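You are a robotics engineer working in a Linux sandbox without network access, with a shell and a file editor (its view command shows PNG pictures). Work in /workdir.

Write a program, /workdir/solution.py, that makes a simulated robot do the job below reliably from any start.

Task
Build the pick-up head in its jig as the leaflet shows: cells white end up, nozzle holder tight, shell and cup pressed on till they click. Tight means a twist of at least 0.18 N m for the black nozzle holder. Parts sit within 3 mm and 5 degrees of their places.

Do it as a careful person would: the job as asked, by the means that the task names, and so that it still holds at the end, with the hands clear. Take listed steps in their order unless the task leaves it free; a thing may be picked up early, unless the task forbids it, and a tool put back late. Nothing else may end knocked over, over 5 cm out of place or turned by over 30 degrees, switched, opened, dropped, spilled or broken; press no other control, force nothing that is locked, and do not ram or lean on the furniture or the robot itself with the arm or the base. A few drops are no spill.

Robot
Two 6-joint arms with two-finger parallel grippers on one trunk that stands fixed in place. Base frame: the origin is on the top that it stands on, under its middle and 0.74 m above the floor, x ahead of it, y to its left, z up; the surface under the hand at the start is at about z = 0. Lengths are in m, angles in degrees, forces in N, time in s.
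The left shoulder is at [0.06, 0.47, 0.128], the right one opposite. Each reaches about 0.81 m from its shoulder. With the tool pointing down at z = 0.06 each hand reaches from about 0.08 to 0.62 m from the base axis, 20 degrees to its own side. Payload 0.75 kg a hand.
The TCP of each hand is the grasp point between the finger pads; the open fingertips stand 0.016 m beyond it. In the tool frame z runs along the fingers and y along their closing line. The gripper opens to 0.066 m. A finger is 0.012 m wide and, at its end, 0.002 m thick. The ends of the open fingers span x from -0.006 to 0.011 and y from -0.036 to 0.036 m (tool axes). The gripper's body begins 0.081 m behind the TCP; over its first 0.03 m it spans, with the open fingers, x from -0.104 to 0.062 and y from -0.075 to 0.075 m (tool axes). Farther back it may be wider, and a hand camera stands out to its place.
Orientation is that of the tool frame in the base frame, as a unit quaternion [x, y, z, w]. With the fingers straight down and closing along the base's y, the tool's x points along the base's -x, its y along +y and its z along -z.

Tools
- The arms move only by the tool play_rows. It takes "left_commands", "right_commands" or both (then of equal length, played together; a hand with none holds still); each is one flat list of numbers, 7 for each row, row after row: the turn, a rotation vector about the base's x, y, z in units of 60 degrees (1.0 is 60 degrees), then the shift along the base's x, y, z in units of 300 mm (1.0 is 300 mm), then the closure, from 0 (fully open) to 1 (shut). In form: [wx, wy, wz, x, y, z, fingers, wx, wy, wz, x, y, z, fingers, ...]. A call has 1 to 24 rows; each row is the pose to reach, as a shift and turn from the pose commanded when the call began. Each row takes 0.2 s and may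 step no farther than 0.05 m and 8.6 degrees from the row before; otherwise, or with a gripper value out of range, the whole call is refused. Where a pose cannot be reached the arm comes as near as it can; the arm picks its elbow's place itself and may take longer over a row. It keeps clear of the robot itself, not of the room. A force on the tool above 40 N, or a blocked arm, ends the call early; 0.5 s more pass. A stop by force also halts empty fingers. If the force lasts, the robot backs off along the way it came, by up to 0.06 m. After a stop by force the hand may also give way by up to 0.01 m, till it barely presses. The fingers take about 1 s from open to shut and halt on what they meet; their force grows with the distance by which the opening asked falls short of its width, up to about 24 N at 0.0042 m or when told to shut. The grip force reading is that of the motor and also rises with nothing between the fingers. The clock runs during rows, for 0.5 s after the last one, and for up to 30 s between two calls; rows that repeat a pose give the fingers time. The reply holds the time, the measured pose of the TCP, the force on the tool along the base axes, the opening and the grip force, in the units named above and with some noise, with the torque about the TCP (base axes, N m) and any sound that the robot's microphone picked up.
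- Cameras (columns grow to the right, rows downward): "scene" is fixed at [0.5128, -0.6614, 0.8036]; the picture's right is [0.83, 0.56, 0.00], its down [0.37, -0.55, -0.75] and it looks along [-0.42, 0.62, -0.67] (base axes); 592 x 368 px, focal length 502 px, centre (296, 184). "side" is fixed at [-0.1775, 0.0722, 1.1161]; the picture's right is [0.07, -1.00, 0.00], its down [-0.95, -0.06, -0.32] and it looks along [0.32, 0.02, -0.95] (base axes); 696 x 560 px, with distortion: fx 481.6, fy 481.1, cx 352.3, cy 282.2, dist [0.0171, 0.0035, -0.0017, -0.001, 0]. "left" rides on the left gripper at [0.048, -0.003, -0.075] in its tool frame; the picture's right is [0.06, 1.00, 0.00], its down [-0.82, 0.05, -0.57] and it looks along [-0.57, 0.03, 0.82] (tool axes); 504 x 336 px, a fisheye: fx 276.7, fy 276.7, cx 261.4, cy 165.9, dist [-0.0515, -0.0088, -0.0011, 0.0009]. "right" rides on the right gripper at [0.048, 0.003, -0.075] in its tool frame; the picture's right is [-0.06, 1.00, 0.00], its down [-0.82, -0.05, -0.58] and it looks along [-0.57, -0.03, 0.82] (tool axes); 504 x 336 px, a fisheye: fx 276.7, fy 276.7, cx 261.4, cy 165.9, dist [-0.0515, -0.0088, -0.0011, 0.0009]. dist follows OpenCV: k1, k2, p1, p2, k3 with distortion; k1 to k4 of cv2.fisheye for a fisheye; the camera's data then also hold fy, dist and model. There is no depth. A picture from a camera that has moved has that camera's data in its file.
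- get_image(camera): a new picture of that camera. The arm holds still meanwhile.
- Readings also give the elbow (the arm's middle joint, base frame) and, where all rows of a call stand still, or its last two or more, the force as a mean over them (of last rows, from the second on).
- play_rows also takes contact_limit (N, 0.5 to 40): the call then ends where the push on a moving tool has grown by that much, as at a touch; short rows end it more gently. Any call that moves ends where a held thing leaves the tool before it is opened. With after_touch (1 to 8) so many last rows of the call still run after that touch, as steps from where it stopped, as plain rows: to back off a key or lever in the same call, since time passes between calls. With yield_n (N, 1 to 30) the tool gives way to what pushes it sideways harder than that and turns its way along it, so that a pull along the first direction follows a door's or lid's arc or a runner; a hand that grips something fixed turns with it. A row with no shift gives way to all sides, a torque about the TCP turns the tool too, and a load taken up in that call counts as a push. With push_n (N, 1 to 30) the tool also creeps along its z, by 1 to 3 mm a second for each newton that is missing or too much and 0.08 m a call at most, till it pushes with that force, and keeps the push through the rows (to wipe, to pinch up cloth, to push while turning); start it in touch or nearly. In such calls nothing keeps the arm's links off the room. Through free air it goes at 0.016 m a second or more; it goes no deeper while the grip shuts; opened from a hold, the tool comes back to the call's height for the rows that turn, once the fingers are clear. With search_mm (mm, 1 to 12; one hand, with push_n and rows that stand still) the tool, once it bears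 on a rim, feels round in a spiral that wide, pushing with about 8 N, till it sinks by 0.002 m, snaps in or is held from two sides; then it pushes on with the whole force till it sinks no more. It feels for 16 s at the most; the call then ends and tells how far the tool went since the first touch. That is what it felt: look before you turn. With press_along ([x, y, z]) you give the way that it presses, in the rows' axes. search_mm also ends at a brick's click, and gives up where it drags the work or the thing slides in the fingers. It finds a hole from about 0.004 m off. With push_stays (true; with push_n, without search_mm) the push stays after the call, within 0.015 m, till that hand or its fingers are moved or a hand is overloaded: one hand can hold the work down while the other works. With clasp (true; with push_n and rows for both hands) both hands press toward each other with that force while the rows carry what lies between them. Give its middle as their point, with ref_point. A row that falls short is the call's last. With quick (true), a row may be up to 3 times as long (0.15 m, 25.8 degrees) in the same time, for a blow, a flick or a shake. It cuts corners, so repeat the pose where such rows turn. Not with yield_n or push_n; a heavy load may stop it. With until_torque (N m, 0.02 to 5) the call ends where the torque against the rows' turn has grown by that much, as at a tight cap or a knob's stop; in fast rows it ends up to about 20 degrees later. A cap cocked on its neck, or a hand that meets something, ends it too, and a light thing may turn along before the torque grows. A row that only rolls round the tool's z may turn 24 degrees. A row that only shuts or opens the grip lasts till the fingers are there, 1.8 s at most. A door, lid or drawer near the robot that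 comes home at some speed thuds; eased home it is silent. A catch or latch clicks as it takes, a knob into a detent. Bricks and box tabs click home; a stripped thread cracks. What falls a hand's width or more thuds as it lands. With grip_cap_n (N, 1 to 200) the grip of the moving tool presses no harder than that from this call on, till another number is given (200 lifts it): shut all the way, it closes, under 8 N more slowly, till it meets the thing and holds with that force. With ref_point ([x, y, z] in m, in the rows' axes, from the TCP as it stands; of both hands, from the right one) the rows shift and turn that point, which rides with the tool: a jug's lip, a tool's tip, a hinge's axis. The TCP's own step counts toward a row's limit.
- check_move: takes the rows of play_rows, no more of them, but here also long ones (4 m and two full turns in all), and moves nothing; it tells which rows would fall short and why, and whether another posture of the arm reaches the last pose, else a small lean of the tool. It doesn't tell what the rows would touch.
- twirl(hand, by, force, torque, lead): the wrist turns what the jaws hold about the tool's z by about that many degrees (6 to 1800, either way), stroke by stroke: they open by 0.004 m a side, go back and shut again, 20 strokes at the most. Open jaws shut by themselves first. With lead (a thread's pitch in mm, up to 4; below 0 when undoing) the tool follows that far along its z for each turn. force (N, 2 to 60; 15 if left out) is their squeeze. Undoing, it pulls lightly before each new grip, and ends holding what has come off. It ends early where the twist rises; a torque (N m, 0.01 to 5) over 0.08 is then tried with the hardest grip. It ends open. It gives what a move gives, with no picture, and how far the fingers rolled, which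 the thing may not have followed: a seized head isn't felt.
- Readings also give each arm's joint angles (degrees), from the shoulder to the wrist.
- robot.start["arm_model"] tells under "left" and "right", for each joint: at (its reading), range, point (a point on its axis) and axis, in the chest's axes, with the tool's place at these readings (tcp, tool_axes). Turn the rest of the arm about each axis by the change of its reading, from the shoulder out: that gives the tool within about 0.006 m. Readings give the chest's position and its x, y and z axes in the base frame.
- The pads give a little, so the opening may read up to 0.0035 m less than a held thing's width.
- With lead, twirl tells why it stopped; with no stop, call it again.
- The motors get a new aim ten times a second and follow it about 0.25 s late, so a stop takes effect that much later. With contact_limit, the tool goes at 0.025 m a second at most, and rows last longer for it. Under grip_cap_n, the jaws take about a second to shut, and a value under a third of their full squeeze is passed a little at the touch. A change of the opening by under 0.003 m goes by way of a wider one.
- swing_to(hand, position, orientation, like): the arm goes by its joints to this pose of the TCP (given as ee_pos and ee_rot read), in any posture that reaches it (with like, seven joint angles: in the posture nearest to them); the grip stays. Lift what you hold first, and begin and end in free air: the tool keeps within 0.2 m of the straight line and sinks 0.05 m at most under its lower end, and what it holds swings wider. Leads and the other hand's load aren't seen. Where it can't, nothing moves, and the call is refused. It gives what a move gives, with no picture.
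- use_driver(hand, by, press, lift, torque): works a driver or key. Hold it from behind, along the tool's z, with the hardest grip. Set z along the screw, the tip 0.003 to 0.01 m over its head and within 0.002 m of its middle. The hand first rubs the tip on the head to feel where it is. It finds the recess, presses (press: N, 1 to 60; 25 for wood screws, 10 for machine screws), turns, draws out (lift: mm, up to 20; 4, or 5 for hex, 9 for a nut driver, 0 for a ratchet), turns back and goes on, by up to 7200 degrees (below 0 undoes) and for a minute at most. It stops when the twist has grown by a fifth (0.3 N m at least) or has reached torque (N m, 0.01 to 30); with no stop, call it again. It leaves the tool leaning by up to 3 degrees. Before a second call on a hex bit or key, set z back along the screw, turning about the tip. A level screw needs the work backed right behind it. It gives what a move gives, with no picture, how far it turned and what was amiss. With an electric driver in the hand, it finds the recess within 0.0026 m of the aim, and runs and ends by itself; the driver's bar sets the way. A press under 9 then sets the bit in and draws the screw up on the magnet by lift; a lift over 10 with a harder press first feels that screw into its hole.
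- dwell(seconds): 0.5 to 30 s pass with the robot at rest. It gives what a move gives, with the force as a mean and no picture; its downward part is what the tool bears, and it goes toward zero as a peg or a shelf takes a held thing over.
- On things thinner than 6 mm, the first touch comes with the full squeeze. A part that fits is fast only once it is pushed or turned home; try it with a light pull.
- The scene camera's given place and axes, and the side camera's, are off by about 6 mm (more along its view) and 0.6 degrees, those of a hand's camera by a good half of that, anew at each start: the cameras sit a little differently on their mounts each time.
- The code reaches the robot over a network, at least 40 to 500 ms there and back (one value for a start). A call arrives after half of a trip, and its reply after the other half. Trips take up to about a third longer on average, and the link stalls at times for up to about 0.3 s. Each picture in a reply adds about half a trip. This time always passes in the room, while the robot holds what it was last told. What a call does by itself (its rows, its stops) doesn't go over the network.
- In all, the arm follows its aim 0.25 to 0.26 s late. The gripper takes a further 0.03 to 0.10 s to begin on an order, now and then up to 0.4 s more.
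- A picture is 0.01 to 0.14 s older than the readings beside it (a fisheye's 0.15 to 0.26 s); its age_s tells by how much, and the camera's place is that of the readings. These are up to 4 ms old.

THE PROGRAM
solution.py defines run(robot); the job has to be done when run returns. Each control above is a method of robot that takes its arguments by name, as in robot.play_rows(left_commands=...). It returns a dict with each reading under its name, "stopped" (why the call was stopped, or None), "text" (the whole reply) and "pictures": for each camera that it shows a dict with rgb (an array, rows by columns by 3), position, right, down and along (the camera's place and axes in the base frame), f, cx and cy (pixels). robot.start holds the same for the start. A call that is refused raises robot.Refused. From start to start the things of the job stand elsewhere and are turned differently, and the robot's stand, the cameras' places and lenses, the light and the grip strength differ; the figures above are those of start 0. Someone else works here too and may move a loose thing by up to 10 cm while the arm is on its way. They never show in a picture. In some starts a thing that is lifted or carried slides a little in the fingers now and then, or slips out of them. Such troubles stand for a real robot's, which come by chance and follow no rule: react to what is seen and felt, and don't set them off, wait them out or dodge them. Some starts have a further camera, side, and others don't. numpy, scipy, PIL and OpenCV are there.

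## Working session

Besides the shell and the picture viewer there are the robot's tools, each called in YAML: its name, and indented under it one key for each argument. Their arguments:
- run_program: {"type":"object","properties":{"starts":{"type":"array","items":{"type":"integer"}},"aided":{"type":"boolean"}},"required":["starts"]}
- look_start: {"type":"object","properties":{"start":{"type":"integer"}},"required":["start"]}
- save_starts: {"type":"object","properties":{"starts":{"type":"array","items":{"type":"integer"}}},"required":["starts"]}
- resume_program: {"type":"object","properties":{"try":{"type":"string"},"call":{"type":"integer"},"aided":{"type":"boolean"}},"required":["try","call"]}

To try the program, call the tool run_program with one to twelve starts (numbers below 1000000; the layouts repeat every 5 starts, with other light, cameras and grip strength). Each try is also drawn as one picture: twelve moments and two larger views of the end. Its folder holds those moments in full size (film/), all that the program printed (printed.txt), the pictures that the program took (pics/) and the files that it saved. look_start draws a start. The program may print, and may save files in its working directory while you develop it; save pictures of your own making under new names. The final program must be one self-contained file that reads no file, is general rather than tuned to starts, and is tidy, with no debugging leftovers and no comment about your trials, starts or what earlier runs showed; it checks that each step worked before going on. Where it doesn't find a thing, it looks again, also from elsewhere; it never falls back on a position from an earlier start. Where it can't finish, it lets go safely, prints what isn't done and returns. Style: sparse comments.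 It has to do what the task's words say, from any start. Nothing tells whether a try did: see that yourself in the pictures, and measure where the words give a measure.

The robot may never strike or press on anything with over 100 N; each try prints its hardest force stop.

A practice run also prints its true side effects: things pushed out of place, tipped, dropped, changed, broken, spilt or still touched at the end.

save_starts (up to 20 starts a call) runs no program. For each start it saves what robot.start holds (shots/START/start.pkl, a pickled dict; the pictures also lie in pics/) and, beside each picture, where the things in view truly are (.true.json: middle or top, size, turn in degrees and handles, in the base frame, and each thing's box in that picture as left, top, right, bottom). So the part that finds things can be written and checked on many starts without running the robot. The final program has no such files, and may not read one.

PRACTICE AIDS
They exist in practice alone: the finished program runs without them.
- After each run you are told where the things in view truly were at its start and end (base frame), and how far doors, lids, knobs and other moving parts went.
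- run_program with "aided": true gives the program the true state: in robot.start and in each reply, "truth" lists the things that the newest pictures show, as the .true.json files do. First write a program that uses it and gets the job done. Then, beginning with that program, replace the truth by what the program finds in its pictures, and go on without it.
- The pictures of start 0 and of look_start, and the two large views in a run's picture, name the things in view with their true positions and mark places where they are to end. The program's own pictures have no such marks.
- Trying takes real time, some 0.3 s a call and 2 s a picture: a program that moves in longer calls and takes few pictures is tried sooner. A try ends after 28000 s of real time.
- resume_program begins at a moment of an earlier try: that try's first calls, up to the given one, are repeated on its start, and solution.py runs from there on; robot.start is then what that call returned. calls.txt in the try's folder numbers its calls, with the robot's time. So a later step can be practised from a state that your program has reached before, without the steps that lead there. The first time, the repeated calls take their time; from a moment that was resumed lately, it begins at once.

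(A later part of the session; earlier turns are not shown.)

```bash
cd /workdir && cat src/c_view.py src/e_map.py
```

```text
class View:
    """One picture, its lens and the pose of its camera."""

    def __init__(self, picture):
        self.rgb = picture["rgb"]
        axes = np.array([picture["right"], picture["down"], picture["along"]], float).T
        self.pose = frame(picture["position"], Rotation.from_matrix(axes).as_matrix())
        self.focal = np.array([picture["f"], picture.get("fy", picture["f"])])
        self.centre = np.array([picture["cx"], picture["cy"]])
        self.k = np.r_[picture.get("dist", []), np.zeros(5)]
        self.fisheye = picture.get("model") == "fisheye"
        self.smooth = cv2.GaussianBlur(self.rgb.astype(np.float32), (0, 0), 0.7)
        self.clear = np.zeros(self.rgb.shape[:2], np.uint8)
        self.clear[3:-3, 3:-3] = 1
        if self.fisheye:
            rows, cols = np.indices(self.clear.shape)
            self.clear[np.hypot(cols - self.centre[0], rows - self.centre[1]) > 0.93 * self.focal[0]] = 0
        self.tones = tone(self.smooth)
        self.tones -= self.table_cast().astype(np.float32)

    def table_cast(self):
        """How the table's tone in this picture differs from the usual one."""
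        off = self.tones[::4, ::4][self.clear[::4, ::4] > 0] - PLAIN_TABLE
        cast = np.zeros(3)
        for width in (0.2, 0.12, 0.07, 0.05):
            near = (np.hypot(*(off - cast)[:, 1:].T) < width) & (abs(off[:, 0]) < 0.6)
            if near.sum() > 50:
                cast = np.median(off[near], 0)
        return cast

    def pixels(self, X):
        """Pixels of points given in the camera's axes."""
        k = self.k
        if self.fisheye:
            r = np.hypot(X[..., 0], X[..., 1]) + 1e-12
            t = np.minimum(np.arctan2(r, X[..., 2]), 1.4)
            s = t * t
            bent = t * (1 + s * (k[0] + s * (k[1] + s * (k[2] + s * k[3]))))
            return X[..., :2] * (bent / r)[..., None] * self.focal + self.centre
        x, y = np.moveaxis(X[..., :2] / np.maximum(X[..., 2:], 1e-3), -1, 0)
        s = np.minimum(x * x + y * y, 2)
        g = 1 + s * (k[0] + s * (k[1] + s * k[4]))
        bent = [x * g + 2 * k[2] * x * y + k[3] * (s + 2 * x * x), y * g + k[2] * (s + 2 * y * y) + 2 * k[3] * x * y]
        return np.stack(bent, -1) * self.focal + self.centre

    def project(self, X):
        return self.pixels(apply(inv(self.pose), X))

    def rays(self, uv):
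        aim = (np.asarray(uv, float) - self.centre) / self.focal
        m = aim
        for _ in range(6):
            t = np.linalg.norm(m, axis=-1, keepdims=True) + 1e-12
            X = np.concatenate([m * np.sin(t) / t, np.cos(t)] if self.fisheye else [m, np.ones_like(t)], -1)
            m = m + aim - (self.pixels(X) - self.centre) / self.focal
        return unit(X) @ self.pose[:3, :3].T

    def ground(self, uv, z):
        ray, eye = self.rays(uv), self.pose[:3, 3]
        return eye + ray * ((z - eye[2]) / np.minimum(ray[..., 2], -1e-3))[..., None]

    @staticmethod
    def sample(image, uv, mode=cv2.INTER_LINEAR):
        if not uv.size:
            return np.zeros(uv.shape[:-1] + image.shape[2:], image.dtype)
        count = uv.size // 2
        grid = np.resize(np.clip(uv, -9, 9999).astype(np.float32), (count // 256 + 1, 256, 2))
        values = cv2.remap(image, grid, None, mode).reshape((-1,) + image.shape[2:])
        return values[:count].reshape(uv.shape[:-1] + image.shape[2:])

    def sees(self, uv):
        return self.sample(self.clear, uv, cv2.INTER_NEAREST) > 0

    def normals(self, X, tangents):
        uv = self.project(X)
        t = unit(self.project(X + 1e-4 * tangents) - uv)
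        return uv, np.stack([-t[..., 1], t[..., 0]], -1)

    def slopes(self, X, normals, origin):
        """How far each point goes along its normal in the picture for a nudge about the origin."""
        uv = self.project(X)
        g = np.stack([((self.project(X + 1e-5 * e) - uv) * normals).sum(1) / 1e-5 for e in np.eye(3)], 1)
        return np.c_[g, np.cross(X - origin, g)]


def likeness(tones, material):
    return np.exp(-0.5 * (((tones - TONES[material]) / SPREADS[material]) ** 2).sum(-1) - 2.0 * (material == MIRROR))


def contrast(tones, inner, outer):
    """From 1 where the tones are those of the inner material to -1 where they are the outer one's."""
    a, b = likeness(tones, inner), likeness(tones, outer)
    return (a - b) / (a + b + 0.01)


class Edges:
    """The visible edges of a body, with the materials that lie on their two sides."""

    def __init__(self, view, body, others=(), spacing=3.0):
        eye = view.pose[:3, 3]
        near = apply(inv(body.pose), eye)
        found = [s.edges(near, spacing * np.linalg.norm(s.middle - near) / view.focal[0]) for s in body.solids]
        self.view = view
        self.local, self.tangents = (np.vstack(part) for part in zip(*found))
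        self.source = np.concatenate([np.full(len(X), i) for i, (X, _) in enumerate(found)])
        self.inner = self.outer = self.outward = self.source
        self.keep(view.sees(view.project(self.placed(body.pose)[0])))
        X, t = self.placed(body.pose)
        uv, n = view.normals(X, t)
        rays = view.rays(np.vstack([uv - 1.8 * n, uv + 1.8 * n, uv]))
        solids = [(b, s) for b in [body] + [b for b in others if b is not body] for s in b.solids]
        depth, hit, on_end = np.full(len(rays), np.inf), np.full(len(rays), -1), np.zeros(len(rays), bool)
        for i, (b, solid) in enumerate(solids):
            d, end = solid.cast(apply(inv(b.pose), eye), rays @ b.pose[:3, :3])
            nearer = d < depth
            depth[nearer], hit[nearer], on_end[nearer] = d[nearer], i, end[nearer]
        depth, hit, on_end = (a.reshape(3, -1) for a in (depth, hit, on_end))
        self.inner, self.outer = np.array([s.material for _, s in solids] + [0])[hit[:2]]
        own = hit[:2] == self.source
        self.outward = own[0] * 1.0 - own[1]
        ahead = np.linalg.norm(X - eye, axis=1) - depth
        crease = (self.inner == WHITE) & own.all(0) & (on_end[0] != on_end[1])
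        distinct = (((TONES[self.inner] - TONES[self.outer]) / SPREADS[self.inner]) ** 2).sum(1) > 2
        distinct |= (self.inner == MIRROR) != (self.outer == MIRROR)
        self.keep(own.any(0) & (ahead[2] < 2 * MM) & (own | (ahead[:2] < 4 * MM)).all(0) & (distinct | crease))

    def __len__(self):
        return len(self.local)

    def keep(self, mask):
        for name in ("local", "tangents", "source", "inner", "outer", "outward"):
            setattr(self, name, getattr(self, name)[mask])

    def placed(self, pose):
        return apply(pose, self.local), self.tangents @ pose[:3, :3].T

    def agreement(self, pose, nudges, side=2.0):
        """How well the picture shows these edges for each nudge of the body's pose."""
        view = self.view
        R = Rotation.from_rotvec(nudges[:, 3:]).as_matrix() @ pose[:3, :3]
        X = self.local @ R.transpose(0, 2, 1) + (pose[:3, 3] + nudges[:, :3])[:, None]
        uv, n = view.normals(X, self.tangents @ R.transpose(0, 2, 1))
        a, b = (contrast(view.sample(view.tones, uv + s * n), self.inner, self.outer) for s in (-side, side))
        telling = self.inner != self.outer
        seen = view.sees(uv) & telling
        return ((a - b) / 2 * seen).sum(-1) / np.maximum(seen.sum(-1), 0.7 * telling.sum() + 2)

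    def measure(self, pose, width):
        """The best matching edge in the picture within width pixels: place, normal and weight."""
        view = self.view
        uv, n = view.normals(*self.placed(pose))
        s = np.arange(-width - 2, width + 2.01, 0.5)
        line = uv[:, None] + s[:, None] * n[:, None]
        rgb, tones = view.sample(view.smooth, line), view.sample(view.tones, line)
        inner, outer = self.inner[:, None], self.outer[:, None]
        side, same = contrast(tones, inner, outer), likeness(tones, inner) ** 0.3
        match = np.where(inner == outer, 0.6 * same[:, :-8] * same[:, 8:], (side[:, :-8] - side[:, 8:]) / 2)
        slope = np.linalg.norm(rgb[:, 2:] - rgb[:, :-2], axis=-1)
        a, b, c = slope[:, 2:-4], slope[:, 3:-3], slope[:, 4:-2]
        s, clear = s[4:-4], view.sees(line)
        merit = match.clip(0) * b / (b + 7) * (b >= a) * (b > c) * clear[:, :-8] * clear[:, 8:]
        pick = np.arange(len(uv)), (merit * np.exp(-0.5 * (s / width) ** 2)).argmax(1)
        a, b, c = a[pick], b[pick], c[pick]
        offset = s[pick[1]] + (0.25 * (a - c) / np.minimum(a - 2 * b + c, -1e-6)).clip(-0.25, 0.25)
        return uv + offset[:, None] * n, n, np.where(merit[pick] > 0.12, merit[pick], 0)




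def spread(shift, lift, tilt, turn):
    """Standard deviations of a nudge, from mm and degrees."""
    return np.array([shift * MM, shift * MM, lift * MM, tilt * DEG, tilt * DEG, turn * DEG])


SLACK = spread(0.8, 0.8, 0.25, 0.25)
JITTER = spread(0.15, 0.15, 0.07, 0.07)
ARM_ERRORS = np.r_[np.full(6, 3 * DEG), np.full(3, 2.5 * MM), SLACK]
ROUND = ("rest", "cell", "pump", "filter", "seal ring", "nozzle holder", "cup")
Fit = namedtuple("Fit", "share edges info pull")


class Body:
    """A thing of the job; place is its pose on the bench or, while it is held, in the hand."""

    def __init__(self, kind, place=None):
        self.kind, self.solids, self.place = kind, SHAPES[kind], place
        self.holder = self.slot = None
        self.fitted = False
        self.height = max(s.z1 for s in self.solids)
        self.radius = max(np.hypot(*(s.half + abs(s.at))) + max(s.r, s.radius(s.z1)) for s in self.solids)
        self.pose = place

    @property
    def middle(self):
        return apply(self.pose, UP * self.height / 2)

    def distance(self, X):
        X = apply(inv(self.pose), X)
        return np.min([s.distance(X) for s in self.solids], 0)

    def leeway(self, along, across):
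        """The doubt that comes of sliding, by so many mm, along the bench or the pads and across them."""
        if self.holder is None:
            return np.diag(spread(along, across, across, along) ** 2)
        root = lever(self.place[:3, 3]) * [along * MM, across * MM, along * MM, across * 2 * DEG, along * 1.5 * DEG, across * 2 * DEG]
        return root @ root.T


class Map:
    """A Kalman filter over the poses of the bodies and the errors of the arms."""

    def __init__(self, arms, bodies):
        self.arms, self.bodies = arms, bodies
        for i, arm in enumerate(arms):
            arm.slot, arm.last_look = np.arange(15) + 15 * i, arm.q
        for i, body in enumerate(bodies):
            body.slot = np.arange(6) + 15 * len(arms) + 6 * i
        self.P = np.diag(np.r_[np.tile(ARM_ERRORS, len(arms)), np.zeros(6 * len(bodies))] ** 2)
        self.random = np.random.default_rng(0)

    @property
    def known(self):
        return [b for b in self.bodies if b.place is not None]

    def refresh(self, view=None):
        for body in self.known:
            hand = body.holder
            body.pose = body.place if hand is None else hand.true_pose(view.q if view and view.arm is hand else hand.q) @ body.place
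        if view:
            view.pose = view.arm.true_pose(view.q) @ view.arm.mount

    def hand_rows(self, arm, q, point):
        """How a point that rides on the hand is nudged by the state."""
        T, J = arm.forward(q + arm.offsets)
        G = np.zeros((6, len(self.P)))
        G[:, arm.slot] = lever(point - T[:3, 3]) @ np.c_[J, np.eye(6)[:, :3], np.eye(6)]
        return G

    def body_rows(self, body, point):
        G = np.zeros((6, len(self.P)))
        G[:, body.slot] = lever(point - body.pose[:3, 3])
        return G

    def put(self, body, place, sigma, rows=None, holder=None):
        """Sets a body down anew; rows tell how its pose hangs on the rest of the state."""
        body.place, body.holder = place, holder
        rows = np.zeros((6, len(self.P))) if rows is None else rows
        cross = rows @ self.P
        own = cross @ rows.T + np.diag(sigma ** 2)
        self.P[body.slot], self.P[:, body.slot] = cross, cross.T
        self.P[np.ix_(body.slot, body.slot)] = own
        self.refresh()

    def put_on(self, body, parent, offset, sigma):
        pose = parent.pose @ offset
        self.put(body, pose, sigma, self.body_rows(parent, pose[:3, 3]))

    def loosen(self, body, along, across):
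        self.P[np.ix_(body.slot, body.slot)] += body.leeway(along, across)

    def forget(self, body):
        body.place = body.holder = None

    def nudge(self, d, view):
        for arm in self.arms:
            e = d[arm.slot]
            arm.offsets, arm.shift, arm.slack = arm.offsets + e[:6], arm.shift + e[6:9], arm.slack + e[9:]
        for body in self.known:
            body.place = nudged(body.place, d[body.slot])
        self.refresh(view)

    def enter(self, view):
        """Lets the arm's slack wander as far as it has moved, and places the view."""
        arm = view.arm
        kept = np.exp(-np.linalg.norm((view.q - arm.last_look) * [1, 1, 1, 1, 1, 0.5]) / (70 * DEG))
        slot, arm.last_look, arm.slack = arm.slot[9:], view.q, arm.slack * kept
        self.P[slot] *= kept
        self.P[:, slot] *= kept
        self.P[slot, slot] += (1 - kept ** 2) * SLACK ** 2 + JITTER ** 2
        arm.mask_fingers(view)
        self.refresh(view)

    def seen_rows(self, view, body):
        """How the state nudges a body as this camera sees it."""
        origin = body.pose[:3, 3]
        G = self.body_rows(body, origin)
        if body.holder is view.arm:
            return np.kron(np.eye(2), view.arm.true_pose(view.q)[:3, :3]) @ G
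        return G - self.hand_rows(view.arm, view.q, origin)

    def best_guess(self, view, body, doubt, others=()):
        """The nudge, among those that the doubt allows, that lays the body's edges best on the picture."""
        edges = Edges(view, body, self.known + list(others), 4.0)
        if len(edges) < 6:
            return np.zeros(6), None
        values, vectors = np.linalg.eigh(doubt)
        root = vectors * np.sqrt(values.clip(0))
        X, t = edges.placed(body.pose)
        blur = np.sqrt(((view.slopes(X, view.normals(X, t)[1], body.pose[:3, 3]) @ root) ** 2).sum(1).mean())
        best, reach, count = np.zeros(6), 1.6, int(np.clip(25 * blur ** 2, 40, 2000))
        while True:
            trials = best + reach * np.vstack([np.zeros(6), self.random.normal(size=(count, 6))])
            scores = edges.agreement(body.pose, trials @ root.T, float(np.clip(blur * reach / 4, 1.6, 3)))
            k = (scores - 0.004 * (trials ** 2).sum(1)).argmax()
            best, reach, count = trials[k], reach / 3, 150
            if blur * reach < 0.6:
                return root @ best, scores[k]

    def fit(self, view, body, doubt):
        """Fits a body to a view, within the doubt about its pose. Gives None if too little of it shows."""
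        d, score = self.best_guess(view, body, doubt)
        if score is None:
            return None
        if score < 0.25:
            return Fit(0.0, 0, None, None)
        expected = body.pose
        for width in (3.0, 2.0, 2.0):
            body.pose = nudged(expected, d)
            edges = Edges(view, body, self.known)
            body.pose = expected
            if len(edges) < 10:
                return None
            target, n, merit = edges.measure(nudged(expected, d), width)
            # Blur and shade move all the edges of a solid in or out by a part of a pixel.
            swell = (edges.source[:, None] == np.arange(len(body.solids))) * edges.outward[:, None]
            grown = np.zeros(len(body.solids))
            for _ in range(3):
                pose = nudged(expected, d)
                X = edges.placed(pose)[0]
                miss = ((target - view.project(X)) * n).sum(1)
                J = view.slopes(X, n, pose[:3, 3])
                weight = merit / (1 + ((miss - swell @ grown) / (0.3 * width)) ** 2) * min(3.0, 120 / len(edges))
                K = np.c_[J, swell]
                A, b = K.T @ (K * weight[:, None]), K.T @ (weight * (miss + J @ d))
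                own = np.linalg.inv(A[6:, 6:] + np.eye(len(grown)) / 0.4 ** 2)
                info, pull = A[:6, :6] - A[:6, 6:] @ own @ A[6:, :6], b[:6] - A[:6, 6:] @ own @ b[6:]
                gain = np.linalg.inv(np.eye(6) + info @ doubt)
                d = doubt @ gain @ pull
                grown = own @ (b[6:] - A[6:, :6] @ d)
        share = ((merit > 0) & (abs(miss - swell @ grown) < 1)).mean()
        return Fit(share if d @ gain @ pull < 45 else min(share, 0.4), len(edges), gain @ info, gain @ pull)

    def track(self, view, body):
        """Corrects the map by one body in a view. Gives the share of its edges that match."""
        G = self.seen_rows(view, body)
        fit = self.fit(view, body, G @ self.P @ G.T)
        if fit is None:
            return None
        if fit.share < 0.8:
            wider = self.P.copy()
            wider[np.ix_(body.slot, body.slot)] += body.leeway(3.0, 0.3)
            moved = self.fit(view, body, G @ wider @ G.T)
            if moved and moved.edges > 20 and moved.share > max(fit.share + 0.15, 0.6):
                fit, self.P = moved, wider
        if fit.share >= 0.45:
            cross = self.P @ G.T
            self.P = self.P - cross @ fit.info @ cross.T
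            self.P = (self.P + self.P.T) / 2
            self.nudge(cross @ fit.pull, view)
        return fit.share

    def observe(self, view):
        """Updates the map from all that a view shows; view.match tells how well each body was seen."""
        self.enter(view)
        view.match = {}
        eye = view.pose[:3, 3]
        near = [b for b in self.known if np.linalg.norm(b.middle - eye) < 0.42 and b.holder in (None, view.arm) and b.kind != "rest"]
        for body in sorted(near, key=lambda b: (b.holder is None, -b.radius / np.linalg.norm(b.middle - eye))):
            if body.holder is None:
                self.loosen(body, 0.05, 0.005)
            view.match[body] = self.track(view, body)
        return view

    def choose(self, view, body, parent, guesses):
        """Tries places of a body on a parent, each with its doubt, and keeps the one that the view shows."""
        merits = []
        for place, sigma in guesses:
            self.put_on(body, parent, place, sigma)
            self.refresh(view)
            G = self.seen_rows(view, body)
            fit = self.fit(view, body, G @ self.P @ G.T)
            merits.append(fit.share * fit.edges / (fit.edges + 10) if fit else 0)
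        say('  merits', np.array(merits))
        self.put_on(body, parent, *guesses[np.argmax(merits)])
        self.refresh(view)
        if (self.track(view, body) or 0) < 0.5:
            self.forget(body)
        return body.place is not None

    def discover(self, view, group, stances, yaws, allowed):
        """Seeks a group of bodies, given with their offsets, all over a view. Gives a score and a pose."""
        self.refresh(view)
        found = []
        for stance in stances:
            stand_ins = [Body(b.kind, stance @ offset) for b, offset in group]
            for pose in candidates(view, stand_ins, yaws, allowed):
                scores = []
                for stand_in in stand_ins:
                    stand_in.pose = pose @ stand_in.place
                for stand_in in stand_ins:
                    if stand_in.kind != "rest":
                        scores.append(self.best_guess(view, stand_in, np.diag(spread(3, 3, 1, 3) ** 2), stand_ins)[1])
                if scores[0] is not None:
                    found.append((np.mean([0.3 if s is None else s for s in scores]), pose @ stance))
        return max(found, key=lambda f: f[0], default=(0, None))


def surface(bodies, margin=0.009):
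    """Points on the bodies and on the table round them, as seen from above and sorted by material."""
    reach = max(np.linalg.norm(b.middle[:2]) + max(b.radius, b.height / 2) for b in bodies) + margin
    steps = np.arange(-reach, reach, 0.0015)
    grid = np.stack(np.meshgrid(steps, steps, [0.0]), -1).reshape(-1, 3)
    eye = 5 * UP
    rays = unit(grid - eye)
    depth, material = -eye[2] / rays[:, 2], np.zeros(len(grid), int)
    for body in bodies:
        for solid in body.solids:
            d = solid.cast(apply(inv(body.pose), eye), rays @ body.pose[:3, :3])[0]
            material[d < depth], depth = solid.material, np.minimum(d, depth)
    X = eye + rays * depth[:, None]
    outside = cv2.distanceTransform((material == 0).reshape(len(steps), -1).astype(np.uint8), cv2.DIST_L2, 3).ravel() * 0.0015
    wanted = (material > 0) | (abs(outside - 0.8 * margin) < 0.2 * margin)
    groups = [np.flatnonzero(wanted & (material == m)) for m in sorted(set(material), key=lambda m: m == 0)]
    return [(X[g[np.linspace(0, len(g) - 1, 23).astype(int)]], material[g[0]]) for g in groups if len(g) > 4]


def candidates(view, bodies, yaws, allowed, count=4):
    """The places on the table where bodies that are posed about the origin look most like what the view shows."""
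    groups = surface(bodies)
    pitch = 0.005 if len(bodies) > 1 else 0.003
    spots = np.stack(np.meshgrid(np.arange(-0.14, 0.37, pitch), np.arange(-0.43, 0.43, pitch), [0.0]), -1)[:, :, 0]
    points = np.vstack([np.c_[X, np.full(len(X), m)] for X, m in groups if m])
    key = points[np.linalg.norm(points[:, :2], axis=1).argmin()]
    uv, eye = view.project(spots + UP * key[2]), view.pose[:3, 3]
    alike = np.max([likeness(view.sample(view.tones, uv), m) for _, m in groups if m], 0)
    spots = spots[(alike > 0.15) & view.sees(uv) & allowed(spots) & (np.linalg.norm(spots - eye, axis=-1) < 1.5 * eye[2])]
    poses = np.c_[np.repeat(spots, len(yaws), 0), np.tile(yaws, len(spots))]
    score = np.zeros(len(poses))
    for part, size in ((slice(0, 23, 6), 3000), (slice(None), 300)):
        score[:] = 0
        for X, material in groups if len(poses) else []:
            c, s = np.cos(poses[:, 3:]), np.sin(poses[:, 3:])
            x, y, z = X[part].T
            uv = view.project(poses[:, None, :3] + np.stack([c * x - s * y, s * x + c * y, z + 0 * c], -1))
            seen = view.sees(uv)
            score += np.log(((likeness(view.sample(view.tones, uv), material) * seen).sum(1) + 0.02 * len(x))
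                            / (seen.sum(1) + 0.2 * len(x))) / len(groups)
        order = np.argsort(-score)[:size]
        poses, score = poses[order], score[order]
    picked = []
    for pose in poses[score > np.log(0.2)]:
        if len(picked) < count and all(np.linalg.norm(pose[:2] - p[:2]) > 0.012 or abs(wrap(pose[3] - p[3])) > 0.6 for p in picked):
            picked.append(pose)
    return [standing(x, y, yaw) for x, y, _, yaw in picked]
```

```bash
cd /workdir && cat src/f_room.py src/g_job.py
```

```text
# Balls (x, y, z, radius) for the hand behind its fingers, the robot's leaning mast and the arms' feet.
HAND = np.array([[-85, 0, -105, 26], [-50, 0, -100, 24], [48, 0, -85, 15], [0, 0, -110, 36],
                 [0, 58, -97, 20], [0, -58, -97, 20]]) * MM
TRUNK = np.array([[0, 0, 0.012, 0.046], [0, 0, 0.05, 0.034]]
                 + [[0.02 - 0.32 * z, 0, z, 0.018] for z in np.arange(0.06, 0.5, 0.015)]
                 + [[x, y, z, r] for y in (-0.47, 0.47) for x, z, r in
                    ((0.06, 0.03, 0.065), (0.06, 0.12, 0.05), (0.06, 0.19, 0.03), (-0.07, 0.02, 0.05))])
LEAFLET_WIDTH = 0.42


def hand_balls(pose, opening):
    z = np.array([16, 8, 0, -8, -16, -30, -45, -65])
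    back, front = np.interp(z, [-40, 16], [-21, -2]), np.interp(z, [-40, 16], [21, 10])
    thick = np.interp(z, [-45, 16], [30, 2])
    fingers = [np.c_[x * MM, s * (y * MM + opening / 2), z * MM, 0 * z]
               for x in (back, (back + front) / 2, front) for y in (0 * z, thick) for s in (-1, 1)]
    balls = np.vstack(fingers + [HAND])
    return apply(pose, balls[:, :3]), balls[:, 3]


class Room:
    """What the hands must keep clear of: the robot's trunk and the leaflets that lean at the back of the bench."""

    def __init__(self):
        self.rows = np.arange(-0.34, 0.345, 0.005)
        self.foot = np.full(len(self.rows), 0.34)

    def find_leaflet(self, views, bodies):
        """Lays a straight sheet over as much of what looks like paper as it can."""
        columns = np.arange(0.15, 0.46, 0.005)
        spots = np.stack(np.meshgrid(columns, self.rows, [0.0]), -1)[:, :, 0]
        seen = [in_sight(view, spots, bodies) / np.linalg.norm(spots - view.pose[:3, 3], axis=-1) ** 4 for view in views]
        votes = sum(s * contrast(view.sample(view.tones, view.project(spots)), WHITE, TABLE) for s, view in zip(seen, views))
        behind = np.cumsum((votes / (sum(seen) + 20))[:, ::-1], 1)[:, ::-1]
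        sheets = []
        for middle in self.rows[::2]:
            rows = np.flatnonzero(abs(self.rows - middle) < LEAFLET_WIDTH / 2)
            for slant in np.arange(-0.25, 0.26, 0.05):
                feet = columns[:, None] + slant * (self.rows[rows] - middle)
                scores = behind[rows, np.searchsorted(columns, feet).clip(0, len(columns) - 1)].sum(1)
                sheets.append((scores.max(), columns[scores.argmax()], middle, slant))
        _, x, middle, slant = max(sheets)
        beyond = (abs(self.rows - middle) - LEAFLET_WIDTH / 2 - 0.02).clip(0)
        self.foot = np.minimum(x - 0.015 + slant * (self.rows - middle) + 3 * beyond, 0.34)

    def behind(self, X):
        """How far points lie behind the leaflet's face."""
        return (X[..., 0] - np.interp(X[..., 1], self.rows, self.foot) - 0.52 * X[..., 2]) * 0.89

    def crowding(self, pose, opening, bodies=()):
        """Zero for a hand with room all round, about one where it comes close to touching something."""
        X, r = hand_balls(pose, opening)
        trunk = (np.linalg.norm(X[:, None] - TRUNK[:, :3], axis=-1) - TRUNK[:, 3] - r[:, None]).min()
        leaflet = -(self.behind(X) + r).max()
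        wanted = 0.007 + r * 0.4
        lacks = [(0.03 - trunk) / 0.015, (0.015 - leaflet) / 0.015, (0.4 * r - X[:, 2] + r).max() / 0.004]
        lacks += [((wanted - b.distance(X) + r) / wanted).max() for b in bodies if np.linalg.norm(b.middle - pose[:3, 3]) < 0.17 + b.radius]
        return (np.clip(lacks, 0, None) ** 2).sum()


def in_sight(view, spots, bodies):
    """Which spots a view shows with none of the bodies in front."""
    eye = view.pose[:3, 3]
    rays = unit(spots - eye).reshape(-1, 3)
    depth = np.min([s.cast(apply(inv(b.pose), eye), rays @ b.pose[:3, :3])[0] for b in bodies for s in b.solids]
                   + [np.full(len(rays), np.inf)], 0)
    return view.sees(view.project(spots)) & np.isinf(depth).reshape(spots.shape[:-1])


def elbow_out(q):
    """How far the upper arm sticks out beyond the arm's own foot, where a wall may be."""
    return (0.025 - 0.3 * np.sin(q[1])) * np.sin(q[0]) + 0.045 * abs(np.cos(q[0])) - 0.112


def swung(pose, point, turn):
    return frame(point, rot(turn)) @ frame(-point) @ pose


def raised(pose, height):
    return frame(UP * height) @ pose


def pointing_down(point, yaw):
    return frame(point, rot(UP * yaw) @ DOWN)


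def tucked(arm, pose, near=None):
    """Joint readings for a pose, with the hand leaning outward as far as it takes to keep the elbow in."""
    axis = unit(np.cross(UP, pose[:3, 3] - arm.shoulder))
    for lean in np.arange(0, 50, 2) * DEG:
        q = arm.joints_for(swung(pose, pose[:3, 3], axis * lean), near)
        if q is None or elbow_out(q) < 0:
            return q


STATIONS = [(0.22, 0.24, 180), (0.1, 0.27, -90), (0.12, 0.22, -90), (0.13, 0.15, -90), (0.14, 0.06, -90)]
ALL_ROUND = np.arange(0, 360, 5) * DEG


class Bench:
    """Knows where the things are, and gets the hands from place to place among them."""

    def __init__(self, robot):
        self.room = Room()
        self.arms = [Arm(robot, "left"), Arm(robot, "right")]
        self.jig, self.plate, self.rack, self.rest = map(Body, ("jig", "end plate", "rack", "rest"))
        self.parts = [Body(kind) for kind in ("cell", "cell", "pump", "shell", "filter", "seal ring", "nozzle holder", "cup")]
        cell, other_cell, pump, self.shell, self.filter, self.ring, self.holder, self.cup = self.parts
        self.map = Map(self.arms, [self.jig, self.plate, self.rack, self.rest] + self.parts)
        racked = [(b, frame([0.045 * i - 0.0675, 0, 0.004])) for i, b in enumerate((self.filter, pump, cell, other_cell))]
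        self.groups = [[(self.jig, np.eye(4)), (self.plate, frame(UP * 0.008))], [(self.rack, np.eye(4))] + racked,
                       [(self.ring, frame(UP * 0.012)), (self.rest, np.eye(4))]]
        self.groups += [[(b, np.eye(4))] for b in (self.shell, self.holder, self.cup)]

    def look(self, arm):
        return self.map.observe(arm.picture())

    def sees(self, arm, body):
        return (self.look(arm).match.get(body) or 0) >= 0.45

    def others(self, part):
        return [b for b in self.map.known if b is not part and b.holder is None]

    def headroom(self, arm, pose):
        """How far a pose has to be raised to pass over everything that stands on the bench."""
        X, r = hand_balls(pose, arm.opening)
        if arm.load:
            ends = apply(pose @ arm.load.place, [0 * UP, arm.load.height * UP])
            X, r = np.vstack([X, ends]), np.r_[r, 0.005, 0.005]
        tops = [b.middle[2] + b.height / 2 + 0.02 - 1.5 * (np.linalg.norm((X - b.middle)[:, :2], axis=1) - r - 0.05).clip(0)
                for b in self.others(None)]
        return max(0, (np.max(tops + [0.085 + 0 * r], 0) + r - X[:, 2]).max())

    def overhead(self, arm, q):
        pose = arm.true_pose(q)
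        lifts = np.linspace(self.headroom(arm, pose), 0, 6)
        return next((p for p in (tucked(arm, raised(pose, h), q) for h in lifts) if p is not None), q)

    def travel(self, arm, goal, stay_up=False):
        """Up, across and down to a pose, round the mast where it is in the way."""
        self.map.refresh()
        end = tucked(arm, goal)
        if end is None:
            raise Trouble(f"the {arm.name} arm cannot reach {goal[:3, 3].round(3)}")
        aside = arm.joints_for(pointing_down([0.17, 0.15 * arm.side, 0.16], -arm.side * 70 * DEG))
        routes = []
        for keys in ([arm.q, end], [arm.q, np.r_[aside[:5], arm.q[5]], np.r_[aside[:5], end[5]], end]):
            across = [self.overhead(arm, q) for q in [arm.q] + [q for a, b in zip(keys, keys[1:]) for q in arm.line(a, b, 0.03)]]
            worst = max(self.room.crowding(arm.true_pose(q), arm.opening) for q in across)
            routes.append((max(worst, 0.3) + 0.01 * len(across), across))
            if worst < 0.3:
                break
        across = min(routes, key=lambda r: r[0])[1]
        down = [] if stay_up else arm.line(across[-1], end, 0.012)
        arm.follow(arm.line(arm.q, across[0], 0.015) + across[1:] + down, 0.25)
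        self.map.refresh()

    def station(self, arm, x, y, facing, z=0.24):
        self.travel(arm, pointing_down([x, y * arm.side, z], facing * arm.side * DEG))

    def park(self, arm):
        self.station(arm, 0.28, 0.38, -30, 0.28)

    def engage(self, arm):
        """Gets the other arm out of this one's way."""
        for other in self.arms:
            if other is not arm and np.linalg.norm(other.pose[:3, 3] - [0.28, 0.38 * other.side, 0.28]) > 0.06:
                self.park(other)

    def enter(self, view, group, stances=(np.eye(4),), yaws=None):
        """Puts a group into the map if the view shows it."""
        body, offset = group[0]
        if yaws is None:
            yaws = ALL_ROUND[:1 if body.kind in ROUND else 18 if body is self.shell else None]
        score, pose = self.map.discover(view, group, stances, yaws, lambda spots: self.room.behind(spots) < 0.01)
        if score < 0.45:
            return False
        rows = self.map.hand_rows(view.arm, view.q, pose[:3, 3]) * np.array([1, 1, 0, 0, 0, 1])[:, None]
        self.map.put(body, pose @ offset, spread(6, 0.1, 0.1, 4), rows)
        for part, place in group[1:]:
            self.map.put_on(part, body, inv(offset) @ place, spread(0.4, 0.1, 0.4, 0.7))
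        for part, _ in group:
            view.match[part] = part is self.rest or self.map.track(view, part)
        if (view.match[body] or 0) < 0.45:
            for part, _ in group:
                self.map.forget(part)
        return body.place is not None

    def enter_missing(self, view):
        for group in self.groups:
            if group[0][0].place is None:
                self.enter(view, group)

    def survey(self):
        for arm in self.arms:
            x, y, z = arm.pose[:3, 3]
            if z < 0.27:
                arm.glide(frame([min(x, 0.32), y, 0.28], arm.pose[:3, :3]))
            self.park(arm)
        seen = []
        for arm in self.arms:
            views = []
            for station in STATIONS:
                self.station(arm, *station)
                views.append(arm.picture())
            self.park(arm)
            arm.calibrate(views)
            for view in views:
                self.enter_missing(self.map.observe(view))
            seen += views
        for view in seen:
            self.map.refresh(view)
        self.room.find_leaflet(seen, self.map.known)
        for body in self.map.known:
            if self.room.behind(body.pose[:3, 3]) > 0.01:
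                self.map.forget(body)
        for view in seen:
            self.enter_missing(view)

    def spot(self, view, part):
        """Seeks a part all over a view."""
        return any(self.enter(view, group) for group in self.groups if any(b is part for b, _ in group))

    def seek(self, part):
        for arm in self.arms:
            self.engage(arm)
            for station in STATIONS:
                self.station(arm, *station)
                if self.spot(self.look(arm), part):
                    return
        raise Trouble(f"the {part.kind} is nowhere to be seen")
```

```bash
cd /workdir && cat src/h_job.py src/z_dev.py x_all.py
```

```text
# Width between the pads, opening to come with, TCP height on the part and its axis ahead of the TCP, lift to clear, squeeze.
Grip = namedtuple("Grip", "width opening height ahead lift force")
GRIPS = {"cell": Grip(0.014, 0.034, 0.043, 0.0025, 0.032, 200),
         "pump": Grip(0.0155, 0.034, 0.046, 0.002, 0.032, 200),
         "shell": Grip(0.046, 0.066, 0.046, 0.0025, 0.045, 200),
         "filter": Grip(0.014, 0.034, 0.029, 0.004, 0.025, 200),
         "seal ring": Grip(0.0045, 0.066, 0.0025, 0.005, 0.025, 200),
         "nozzle holder": Grip(0.032, 0.054, 0.024, 0.0, 0.05, 200),
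         "cup": Grip(0.0145, 0.034, 0.019, 0.004, 0.025, 200)}
# The body that takes a part, the part's place in it, how far it goes in from the mouth, and how far the hand goes with it.
Seat = namedtuple("Seat", "base place depth lead_in")
RING_WALL = 0.0152
PECKS = np.array([[0, 0], [0, 0], [0, 0], [0.8, 0], [-0.8, 0], [0, 0.8], [0, -0.8], [0, 0],
                  [1.1, 1.1], [-1.1, -1.1], [1.1, -1.1], [-1.1, 1.1], [2, 0], [-2, 0], [0, 2], [0, -2]]) * MM


def seat(base, x, y, z, depth, lead_in):
    return Seat(base, frame(np.array([x, y, z]) * MM), depth * MM, lead_in * MM)


def hold_on(part, lean):
    """The hand's pose in a part's own axes. The ring would squash, so it is pinched by the top of its wall."""
    grip = GRIPS[part.kind]
    point = np.array([grip.ahead, 0, 0])
    if part.kind == "seal ring":
        sunk = min(0.012, (part.height - grip.height) / (abs(np.sin(lean)) + 1e-9))
        point += [np.sign(lean) * (sunk / 2 - 0.006), RING_WALL, TIP + sunk / 2 * abs(np.tan(lean))]
    return frame(UP * grip.height, rot([0, lean, 0]) @ DOWN) @ frame(-point)


class Job(Bench):
    def awkwardness(self, arm, pose, lift, opening, part):
        """The cost of having the hand at a pose and lift above it; infinite where the arm cannot."""
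        low = arm.joints_for(pose)
        high = None if low is None else arm.joints_for(raised(pose, lift), low)
        if high is None or max(elbow_out(low), elbow_out(high)) > 0:
            return np.inf
        strain = (low[5] / (130 * DEG)) ** 4 + (low[3] / (60 * DEG)) ** 2 + max(0, 1.2 - high[2] / (40 * DEG)) * 3
        return 3 * self.room.crowding(pose, opening, self.others(part)) + 0.3 * strain + 0.05 * abs(low[5] - arm.q[5])

    def turns(self, part):
        return ALL_ROUND[::2 if part.kind in ROUND else 18]

    def best_turn(self, arm, part, seat, held):
        """The cost and the best turn about the vertical for a part, held so, in its seat."""
        grip, costs = GRIPS[part.kind], []
        for turn in self.turns(part):
            pose = raised(seat.base.pose @ seat.place @ standing(0, 0, turn), seat.depth - seat.lead_in)
            cost = self.awkwardness(arm, pose @ inv(held), grip.lift, grip.width + 0.008, part)
            costs.append((cost + 3 * (part is self.shell and turn != 0), turn))
        return min(costs)

    def plan_grasp(self, arm, part, seat):
        """The cost of taking a part to its seat, and the hand's pose for it in the part's own axes."""
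        grip, best = GRIPS[part.kind], (np.inf, None)
        for lean in np.array([0, 12, -12, 20, -20, 28, -28, 35, -35]) * DEG:
            cost = (lean / (22 * DEG)) ** 2 + 0.3 * (lean != 0)
            hold = hold_on(part, lean)
            if cost < best[0] and part.kind in ROUND:
                cost += self.best_turn(arm, part, seat, inv(hold))[0]
            for turn in self.turns(part) if cost < best[0] else []:
                T = standing(0, 0, turn) @ hold
                total = cost + self.awkwardness(arm, part.pose @ T, grip.lift, grip.opening, part)
                if total < best[0] and part.kind not in ROUND:
                    total += self.best_turn(arm, part, seat, inv(T))[0]
                best = min(best, (total, T), key=lambda c: c[0])
        return best

    def take_hold(self, arm, part):
        """Enters a part as held: the pads have centred it and set it parallel to themselves."""
        held = inv(arm.pose) @ part.pose
        pivot = apply(held, UP * GRIPS[part.kind].height)
        if part.kind in ROUND:
            axis = held[:3, 2]
            turn = np.cross(axis, unit(axis * [1, 0, 1]))
        else:
            face = held[:3, abs(held[1, :2]).argmax()]
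            turn = np.cross(face * np.sign(face[1]), [0, 1, 0])
        aside = RING_WALL * (part is self.ring) - pivot[1]
        self.map.put(part, frame([0, aside, 0]) @ swung(held, pivot, turn), np.zeros(6), holder=arm)
        self.map.loosen(part, 0.6 if part is self.ring else 1.0, 0.25)
        arm.load = part
        for group in self.groups:
            if len(group) > 1 and any(b is part for b, _ in group):
                group[:] = [(b, offset) for b, offset in group if b is not part]
                for body, _ in group:
                    self.map.loosen(body, 1.5, 0.1)

    def holds(self, arm):
        return abs(arm.opening - GRIPS[arm.load.kind].width) < 0.004

    def fetch(self, part, seat):
        """Takes a part up with the arm that suits it best, and gives that arm."""
        grip = GRIPS[part.kind]
        for _ in range(6):
            if part.place is None:
                self.seek(part)
            if part is self.shell:
                self.square_up(part, seat)
            cost, hold, arm = min((self.plan_grasp(arm, part, seat) + (arm,) for arm in self.arms), key=lambda p: p[0])
            say('pick', part.kind, arm.name, round(cost, 2), 'lean', np.arccos(-hold[2, 2]) / DEG, 'yaw', heading(part.pose @ hold) / DEG + 180)
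            if cost == np.inf:
                raise Trouble(f"the {part.kind} is out of reach")
            self.engage(arm)
            arm.closure = 1 - grip.opening / FULL_OPENING
            planned = part.pose
            self.travel(arm, raised(part.pose @ hold, grip.lift + 0.01), stay_up=True)
            view = self.look(arm)
            if (view.match.get(part) or 0) < 0.45:
                self.map.forget(part)
                self.spot(view, part)
                continue
            if np.linalg.norm(gap(part.pose, planned)[:3]) > 0.012:
                continue
            self.travel(arm, raised(part.pose @ hold, grip.lift))
            if not self.sees(arm, part):
                continue
            if part is self.ring:
                self.widen_gap(arm, hold)
            arm.sink(raised(part.pose @ hold, 0.01), 1.5 * MM)
            if not self.sees(arm, part):
                continue
            arm.sink(raised(part.pose @ hold, 0.004), 0.8 * MM)
            arm.sink(part.pose @ hold, 0.8 * MM)
            arm.grip(0, grip.force)
            self.take_hold(arm, part)
            say(' held', arm.opening, arm.reply[arm.name + '_grip_force'], part.place[:3, 3] / MM, part.place[:2, 2] / DEG)
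            p = arm.pose
            arm.glide(raised(arm.pose, grip.lift), 0.004)
            say(' lifted', arm.opening, gap(arm.pose, p) / U6)
            self.look(arm)
            return arm
        raise Trouble(f"the {part.kind} could not be picked up")

    def widen_gap(self, arm, hold):
        """Pushes the ring against the pin of its rest, so that a finger fits in at the other side."""
        ring = self.ring
        if ring.pose[2, 3] > 0.006:
            arm.sink(ring.pose @ hold @ frame([0, 0.0045, 0.003]), 2 * MM)
            arm.grip(0.043)
            ring.place = frame(-0.007 * arm.pose[:3, 1]) @ ring.place
            self.map.loosen(ring, 2, 0.1)
            arm.glide(raised(arm.pose, 0.04), 0.008)
            self.look(arm)
        arm.closure = 1 - 0.012 / FULL_OPENING
        arm.glide(raised(ring.pose @ hold, 0.022), 0.008)
        self.look(arm)

    def square_up(self, part, seat):
        """Counts a square part's turn from the side that is nearest to its seat's."""
        turn = heading(inv(seat.base.pose) @ part.pose)
        part.place = part.pose = part.pose @ standing(0, 0, wrap(turn, np.pi / 2) - turn)

    def insert(self, arm, part, seat):
        """Feels a held part into the mouth of its seat; where it meets the rim, lifts it and tries again."""
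        cost, turn = self.best_turn(arm, part, seat, part.place)
        say('insert', part.kind, round(cost, 2))

        def mouth(height=0.0):
            return raised(seat.base.pose @ seat.place @ standing(0, 0, turn), seat.depth + height)

        def hand(height, aside=(0, 0)):
            return frame([*aside, 0]) @ mouth(height) @ inv(part.place)

        height = self.headroom(arm, hand(0))
        self.travel(arm, hand(0.01), stay_up=True)
        self.map.loosen(part, 0.3, 0.05)
        self.look(arm)
        for level in np.linspace(height, 0.022, int(height / 0.04) + 2)[1:]:
            arm.glide(hand(level), 0.008)
            self.look(arm)
        for aside in PECKS:
            arm.sink(hand(0.012, aside), 1.5 * MM)
            self.look(arm)
            arm.sink(hand(0.004, aside), 0.9 * MM)
            free = arm.force[2]
            for _ in range(30):
                miss = gap(arm.pose @ part.place, mouth())[:3] - [*aside, 0]
                say('  step', miss / MM, arm.force, tail(arm.reply))
                if miss[2] < -seat.lead_in or arm.force[2] > free + 3:
                    break
                arm.shove(np.r_[-0.5 * miss[:2] * (miss[2] > -0.002), -0.0013, 0, 0, 0])
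            if miss[2] < -min(0.5 * seat.lead_in, 0.004) or part in (self.ring, self.holder):
                return True
            self.map.loosen(part, 0.7, 0.1)
            arm.glide(hand(0.018), 0.008)
        return False

    def press(self, arm, point, force):
        """Presses down, harder step by step, till something snaps in or the force is reached."""
        for _ in range(int(force / 2)):
            if "snap" in arm.heard or "click" in arm.heard or arm.force[2] > force:
                break
            arm.lean_on(point, 3)
            say('  press', gap(arm.pose, frame(point))[:3] / MM, arm.force, tail(arm.reply))
        return "snap" in arm.heard or "click" in arm.heard

    def release(self, arm, part, seat):
        pose = inv(seat.base.pose @ seat.place) @ arm.pose @ part.place
        arm.play([arm.forward(arm.q)[0]] * 2)
        arm.grip(arm.opening + min(0.008, arm.opening))
        arm.load = None
        turn = heading(pose) - (0 if part.kind in ROUND else wrap(heading(pose), np.pi / 2))
        self.map.put_on(part, seat.base, seat.place @ standing(0, 0, turn), spread(0.4, 3, 0.7, 0.5))
        self.back_off(arm, GRIPS[part.kind].lift)

    def back_off(self, arm, lift):
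        arm.glide(raised(arm.pose, lift + 0.008), 0.006)
        arm.grip(FULL_OPENING)

    def vantage(self, arm, point):
        """Brings a hand to where its camera looks at a point aslant, between the open fingers."""
        poses = [pointing_down(point + UP * 0.045, yaw) @ frame([0.05, 0, 0]) for yaw in ALL_ROUND[::3]]
        costs = [self.awkwardness(arm, pose, 0.01, FULL_OPENING, None) + abs(gap(pose, arm.pose)[5]) for pose in poses]
        arm.closure = 0.0
        self.travel(arm, poses[np.argmin(costs)])

    def inspect(self, arm, part, seat):
        """Looks how a part sits. Gives the nudge from its place, or None if it is not at its seat."""
        home = seat.place @ standing(0, 0, heading(inv(seat.base.pose @ seat.place) @ part.pose))
        guesses = [(raised(home, h), spread(0.3, 1.0, 0.5, 0.5)) for h in np.arange(0, seat.depth + 0.002, 0.003)]
        if part is self.ring:
            guesses += [(nudged(home, np.r_[0, 0, 0.0095, rot(UP * a)[:, 0] * 17 * DEG]), spread(0.7, 0.7, 4, 0.5)) for a in ALL_ROUND[::9]]
            guesses += [(raised(home, seat.depth), spread(2.5, 0.5, 3, 0.5))]
        self.vantage(arm, apply(seat.base.pose @ home, UP * part.height))
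        self.map.forget(part)
        view = self.look(arm)
        found = self.map.choose(view, part, seat.base, guesses)
        cv2.imwrite(f'i{len(LOG):03d}.jpg', overlay(view, self.map.known))
        say(' result', found and gap(part.pose, seat.base.pose @ home) / U6, truth(part.kind.split()[-1]))
        return gap(part.pose, seat.base.pose @ home) if found else None

    def grip_upright(self, arm, part, height):
        """Brings the open fingers round a part with the wrist's axis on the part's own."""
        holds = [pointing_down(UP * height, yaw) for yaw in ALL_ROUND[::3]]
        costs = [self.awkwardness(arm, part.pose @ hold, 0.04, 0.045, part) for hold in holds]
        rolls = [np.inf if cost == np.inf else abs(arm.joints_for(part.pose @ hold)[5]) for cost, hold in zip(costs, holds)]
        hold = holds[np.argmin(np.add(costs, rolls))]
        say('upright', min(costs), heading(part.pose @ hold) / DEG + 180)
        arm.closure = 1 - 0.048 / FULL_OPENING
        self.travel(arm, raised(part.pose @ hold, 0.035))
        self.look(arm)
        arm.sink(raised(part.pose @ hold, 0.01), 1.5 * MM)
        self.look(arm)
        arm.sink(part.pose @ hold, 0.8 * MM)

    def push_ring_down(self, seat):
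        """Presses the ring level and down the neck with both fingertips, one of them on its high side."""
        ring, home = self.ring, seat.base.pose @ seat.place
        slope = np.arctan2(ring.pose[1, 2], ring.pose[0, 2])
        plans = []
        for arm in self.arms:
            for turn in np.radians([90, -90, 70, -70, 110, -110, 45, -45, 135, -135]):
                pose = pointing_down(home[:3, 3] + UP * ring.height, slope + turn) @ frame([-0.005, 0, -TIP])
                plans.append((self.awkwardness(arm, pose, 0.04, 0.028, ring) + 2 * np.cos(turn) ** 2 + 5 * (arm.pose[2, 3] > 0.25), arm, pose))
        cost, arm, pose = min(plans, key=lambda p: p[0])
        say('push ring', cost, arm.name, slope / DEG)
        hold = inv(home) @ pose
        self.engage(arm)
        arm.closure = 1 - 0.028 / FULL_OPENING
        self.travel(arm, raised(pose, 0.035))
        self.look(arm)
        arm.sink(raised(seat.base.pose @ seat.place @ hold, 0.019))
        free = arm.force[2]
        for _ in range(20):
            miss = gap(arm.pose, seat.base.pose @ seat.place @ hold)[:3]
            say('  step', miss / MM, arm.force, tail(arm.reply))
            if miss[2] < 0.003 or arm.force[2] > free + 6:
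                break
            arm.shove(np.r_[-0.5 * miss[:2], -0.002, 0, 0, 0])
        arm.picture(); say(truth('ring'))
        arm.grip(0.034)
        self.back_off(arm, 0.035 - miss[2])
        return arm


import pickle, time
np.set_printoptions(suppress=True, precision=2, linewidth=200)
U6 = np.array([MM] * 3 + [DEG] * 3)
LOG = []
def overlay(view, bodies, s=2):
    im = cv2.resize(view.rgb[:, :, ::-1], None, fx=s, fy=s, interpolation=cv2.INTER_CUBIC)
    for b in bodies:
        if np.linalg.norm(b.middle - view.pose[:3, 3]) > 0.45: continue
        E = Edges(view, b, bodies)
        if not len(E): continue
        q, n, wt = E.measure(b.pose, 2); uv = view.project(E.placed(b.pose)[0]); r = abs(((uv - q) * n).sum(1))
        for p, a, c in zip(uv, wt, r): cv2.circle(im, tuple(np.round((p + .5) * s - .5).astype(int)), 1, (0, 0, 255) if a == 0 else (0, 255, 0) if c < .7 else (0, 255, 255), -1)
    return im
class Tap:
    def __init__(s, r): s.r = r; s.start = r.start; s.Refused = r.Refused
    def __getattr__(s, name):
        def call(**k):
            out = getattr(s.r, name)(**k); LOG.append((name, k, out)); return out
        return call

OUT = []
def say(*a):
    OUT.append(' '.join(str(x) for x in a)); open('say.txt', 'w').write('\n'.join(OUT) + '\n')
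_look = Job.look
def look(self, arm, *a, **k):
    before = arm.pose
    v = _look(self, arm, *a, **k); n = sum(l[0] == 'get_image' for l in LOG)
    cv2.imwrite(f'o{n:03d}.jpg', overlay(v, self.map.known))
    say(f' look{n} c{len(LOG)}', gap(arm.pose, before) / U6, ' '.join(f'{b.kind[:4]}:{m:.2f}' for b, m in v.match.items() if m is not None), '' if not arm.load else f'held {arm.load.place[:3, 3] / MM} {arm.load.place[:2, 2] / DEG}')
    return v
Job.look = look
def tail(r):
    return str(r['stopped']) + ' | ' + ' / '.join(l for l in r['text'].split('\n') if not l.startswith(('left_', 'right_', 'chest', 't:', 'left joints', 'right joints')))
import io, base64
STATE = None
class _P(pickle.Pickler):
    def persistent_id(s, o):
        if isinstance(o, Tap): return 'robot'
        if isinstance(o, View): return 'none'
        if isinstance(o, type) and o.__name__ in ('Job', 'Arm', 'Map', 'Body', 'Room', 'Seat'): return o.__name__
        if isinstance(o, list):
            for k, v in SHAPES.items():
                if o is v: return 'S' + k
def checkpoint(job, name):
    for a in job.arms: a.reply = {k: v for k, v in a.reply.items() if k != 'pictures'}
    _P(open(f'state_{name}.pkl', 'wb')).dump(job); say('== checkpoint', name, 'call', len(LOG))
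def restore(tap):
    class U(pickle.Unpickler):
        def persistent_load(s, i): return tap if i == 'robot' else None if i == 'none' else globals()[i] if i in ('Job', 'Arm', 'Map', 'Body', 'Room', 'Seat') else SHAPES[i[1:]]
    return U(io.BytesIO(base64.b64decode(STATE))).load()
def truth(name):
    for n, k, o in LOG[::-1]:
        if n == 'get_image': return [(t['centre'], t['tilt']) for t in o.get('truth', []) if name in t['name']]
def run(robot):
    tap = Tap(robot)
    try:
        job = Job(tap); job.survey()
        plate, shell = job.plate, job.shell
        seats = [seat(plate, 9.6, 9.5, 6, 13.2, 8), seat(plate, 9.6, -9.5, 6, 13.2, 8), seat(plate, -9.4, 0, 6.2, 13, 7),
                 seat(plate, 0, 0, 12.2, 7, 6), seat(shell, 0, 0, 56, 14, 8), seat(shell, 0, 0, 56.1, 12, 8), seat(shell, 0, 0, 60, 10, 8)]
        for part, s in zip(job.parts, seats):
            checkpoint(job, part.kind.split()[-1])
            arm = job.fetch(part, s); arm.heard = ''
            say(job.insert(arm, part, s))
            if part is shell: say(job.press(arm, (arm.pose @ part.place)[:3, 3], 16))
            if part is job.holder: job.look(arm); say(truth('holder')); checkpoint(job, 'twirl'); break
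            job.release(arm, part, s)
    finally: pickle.dump((robot.start, LOG), open('log.pkl', 'wb'))
```

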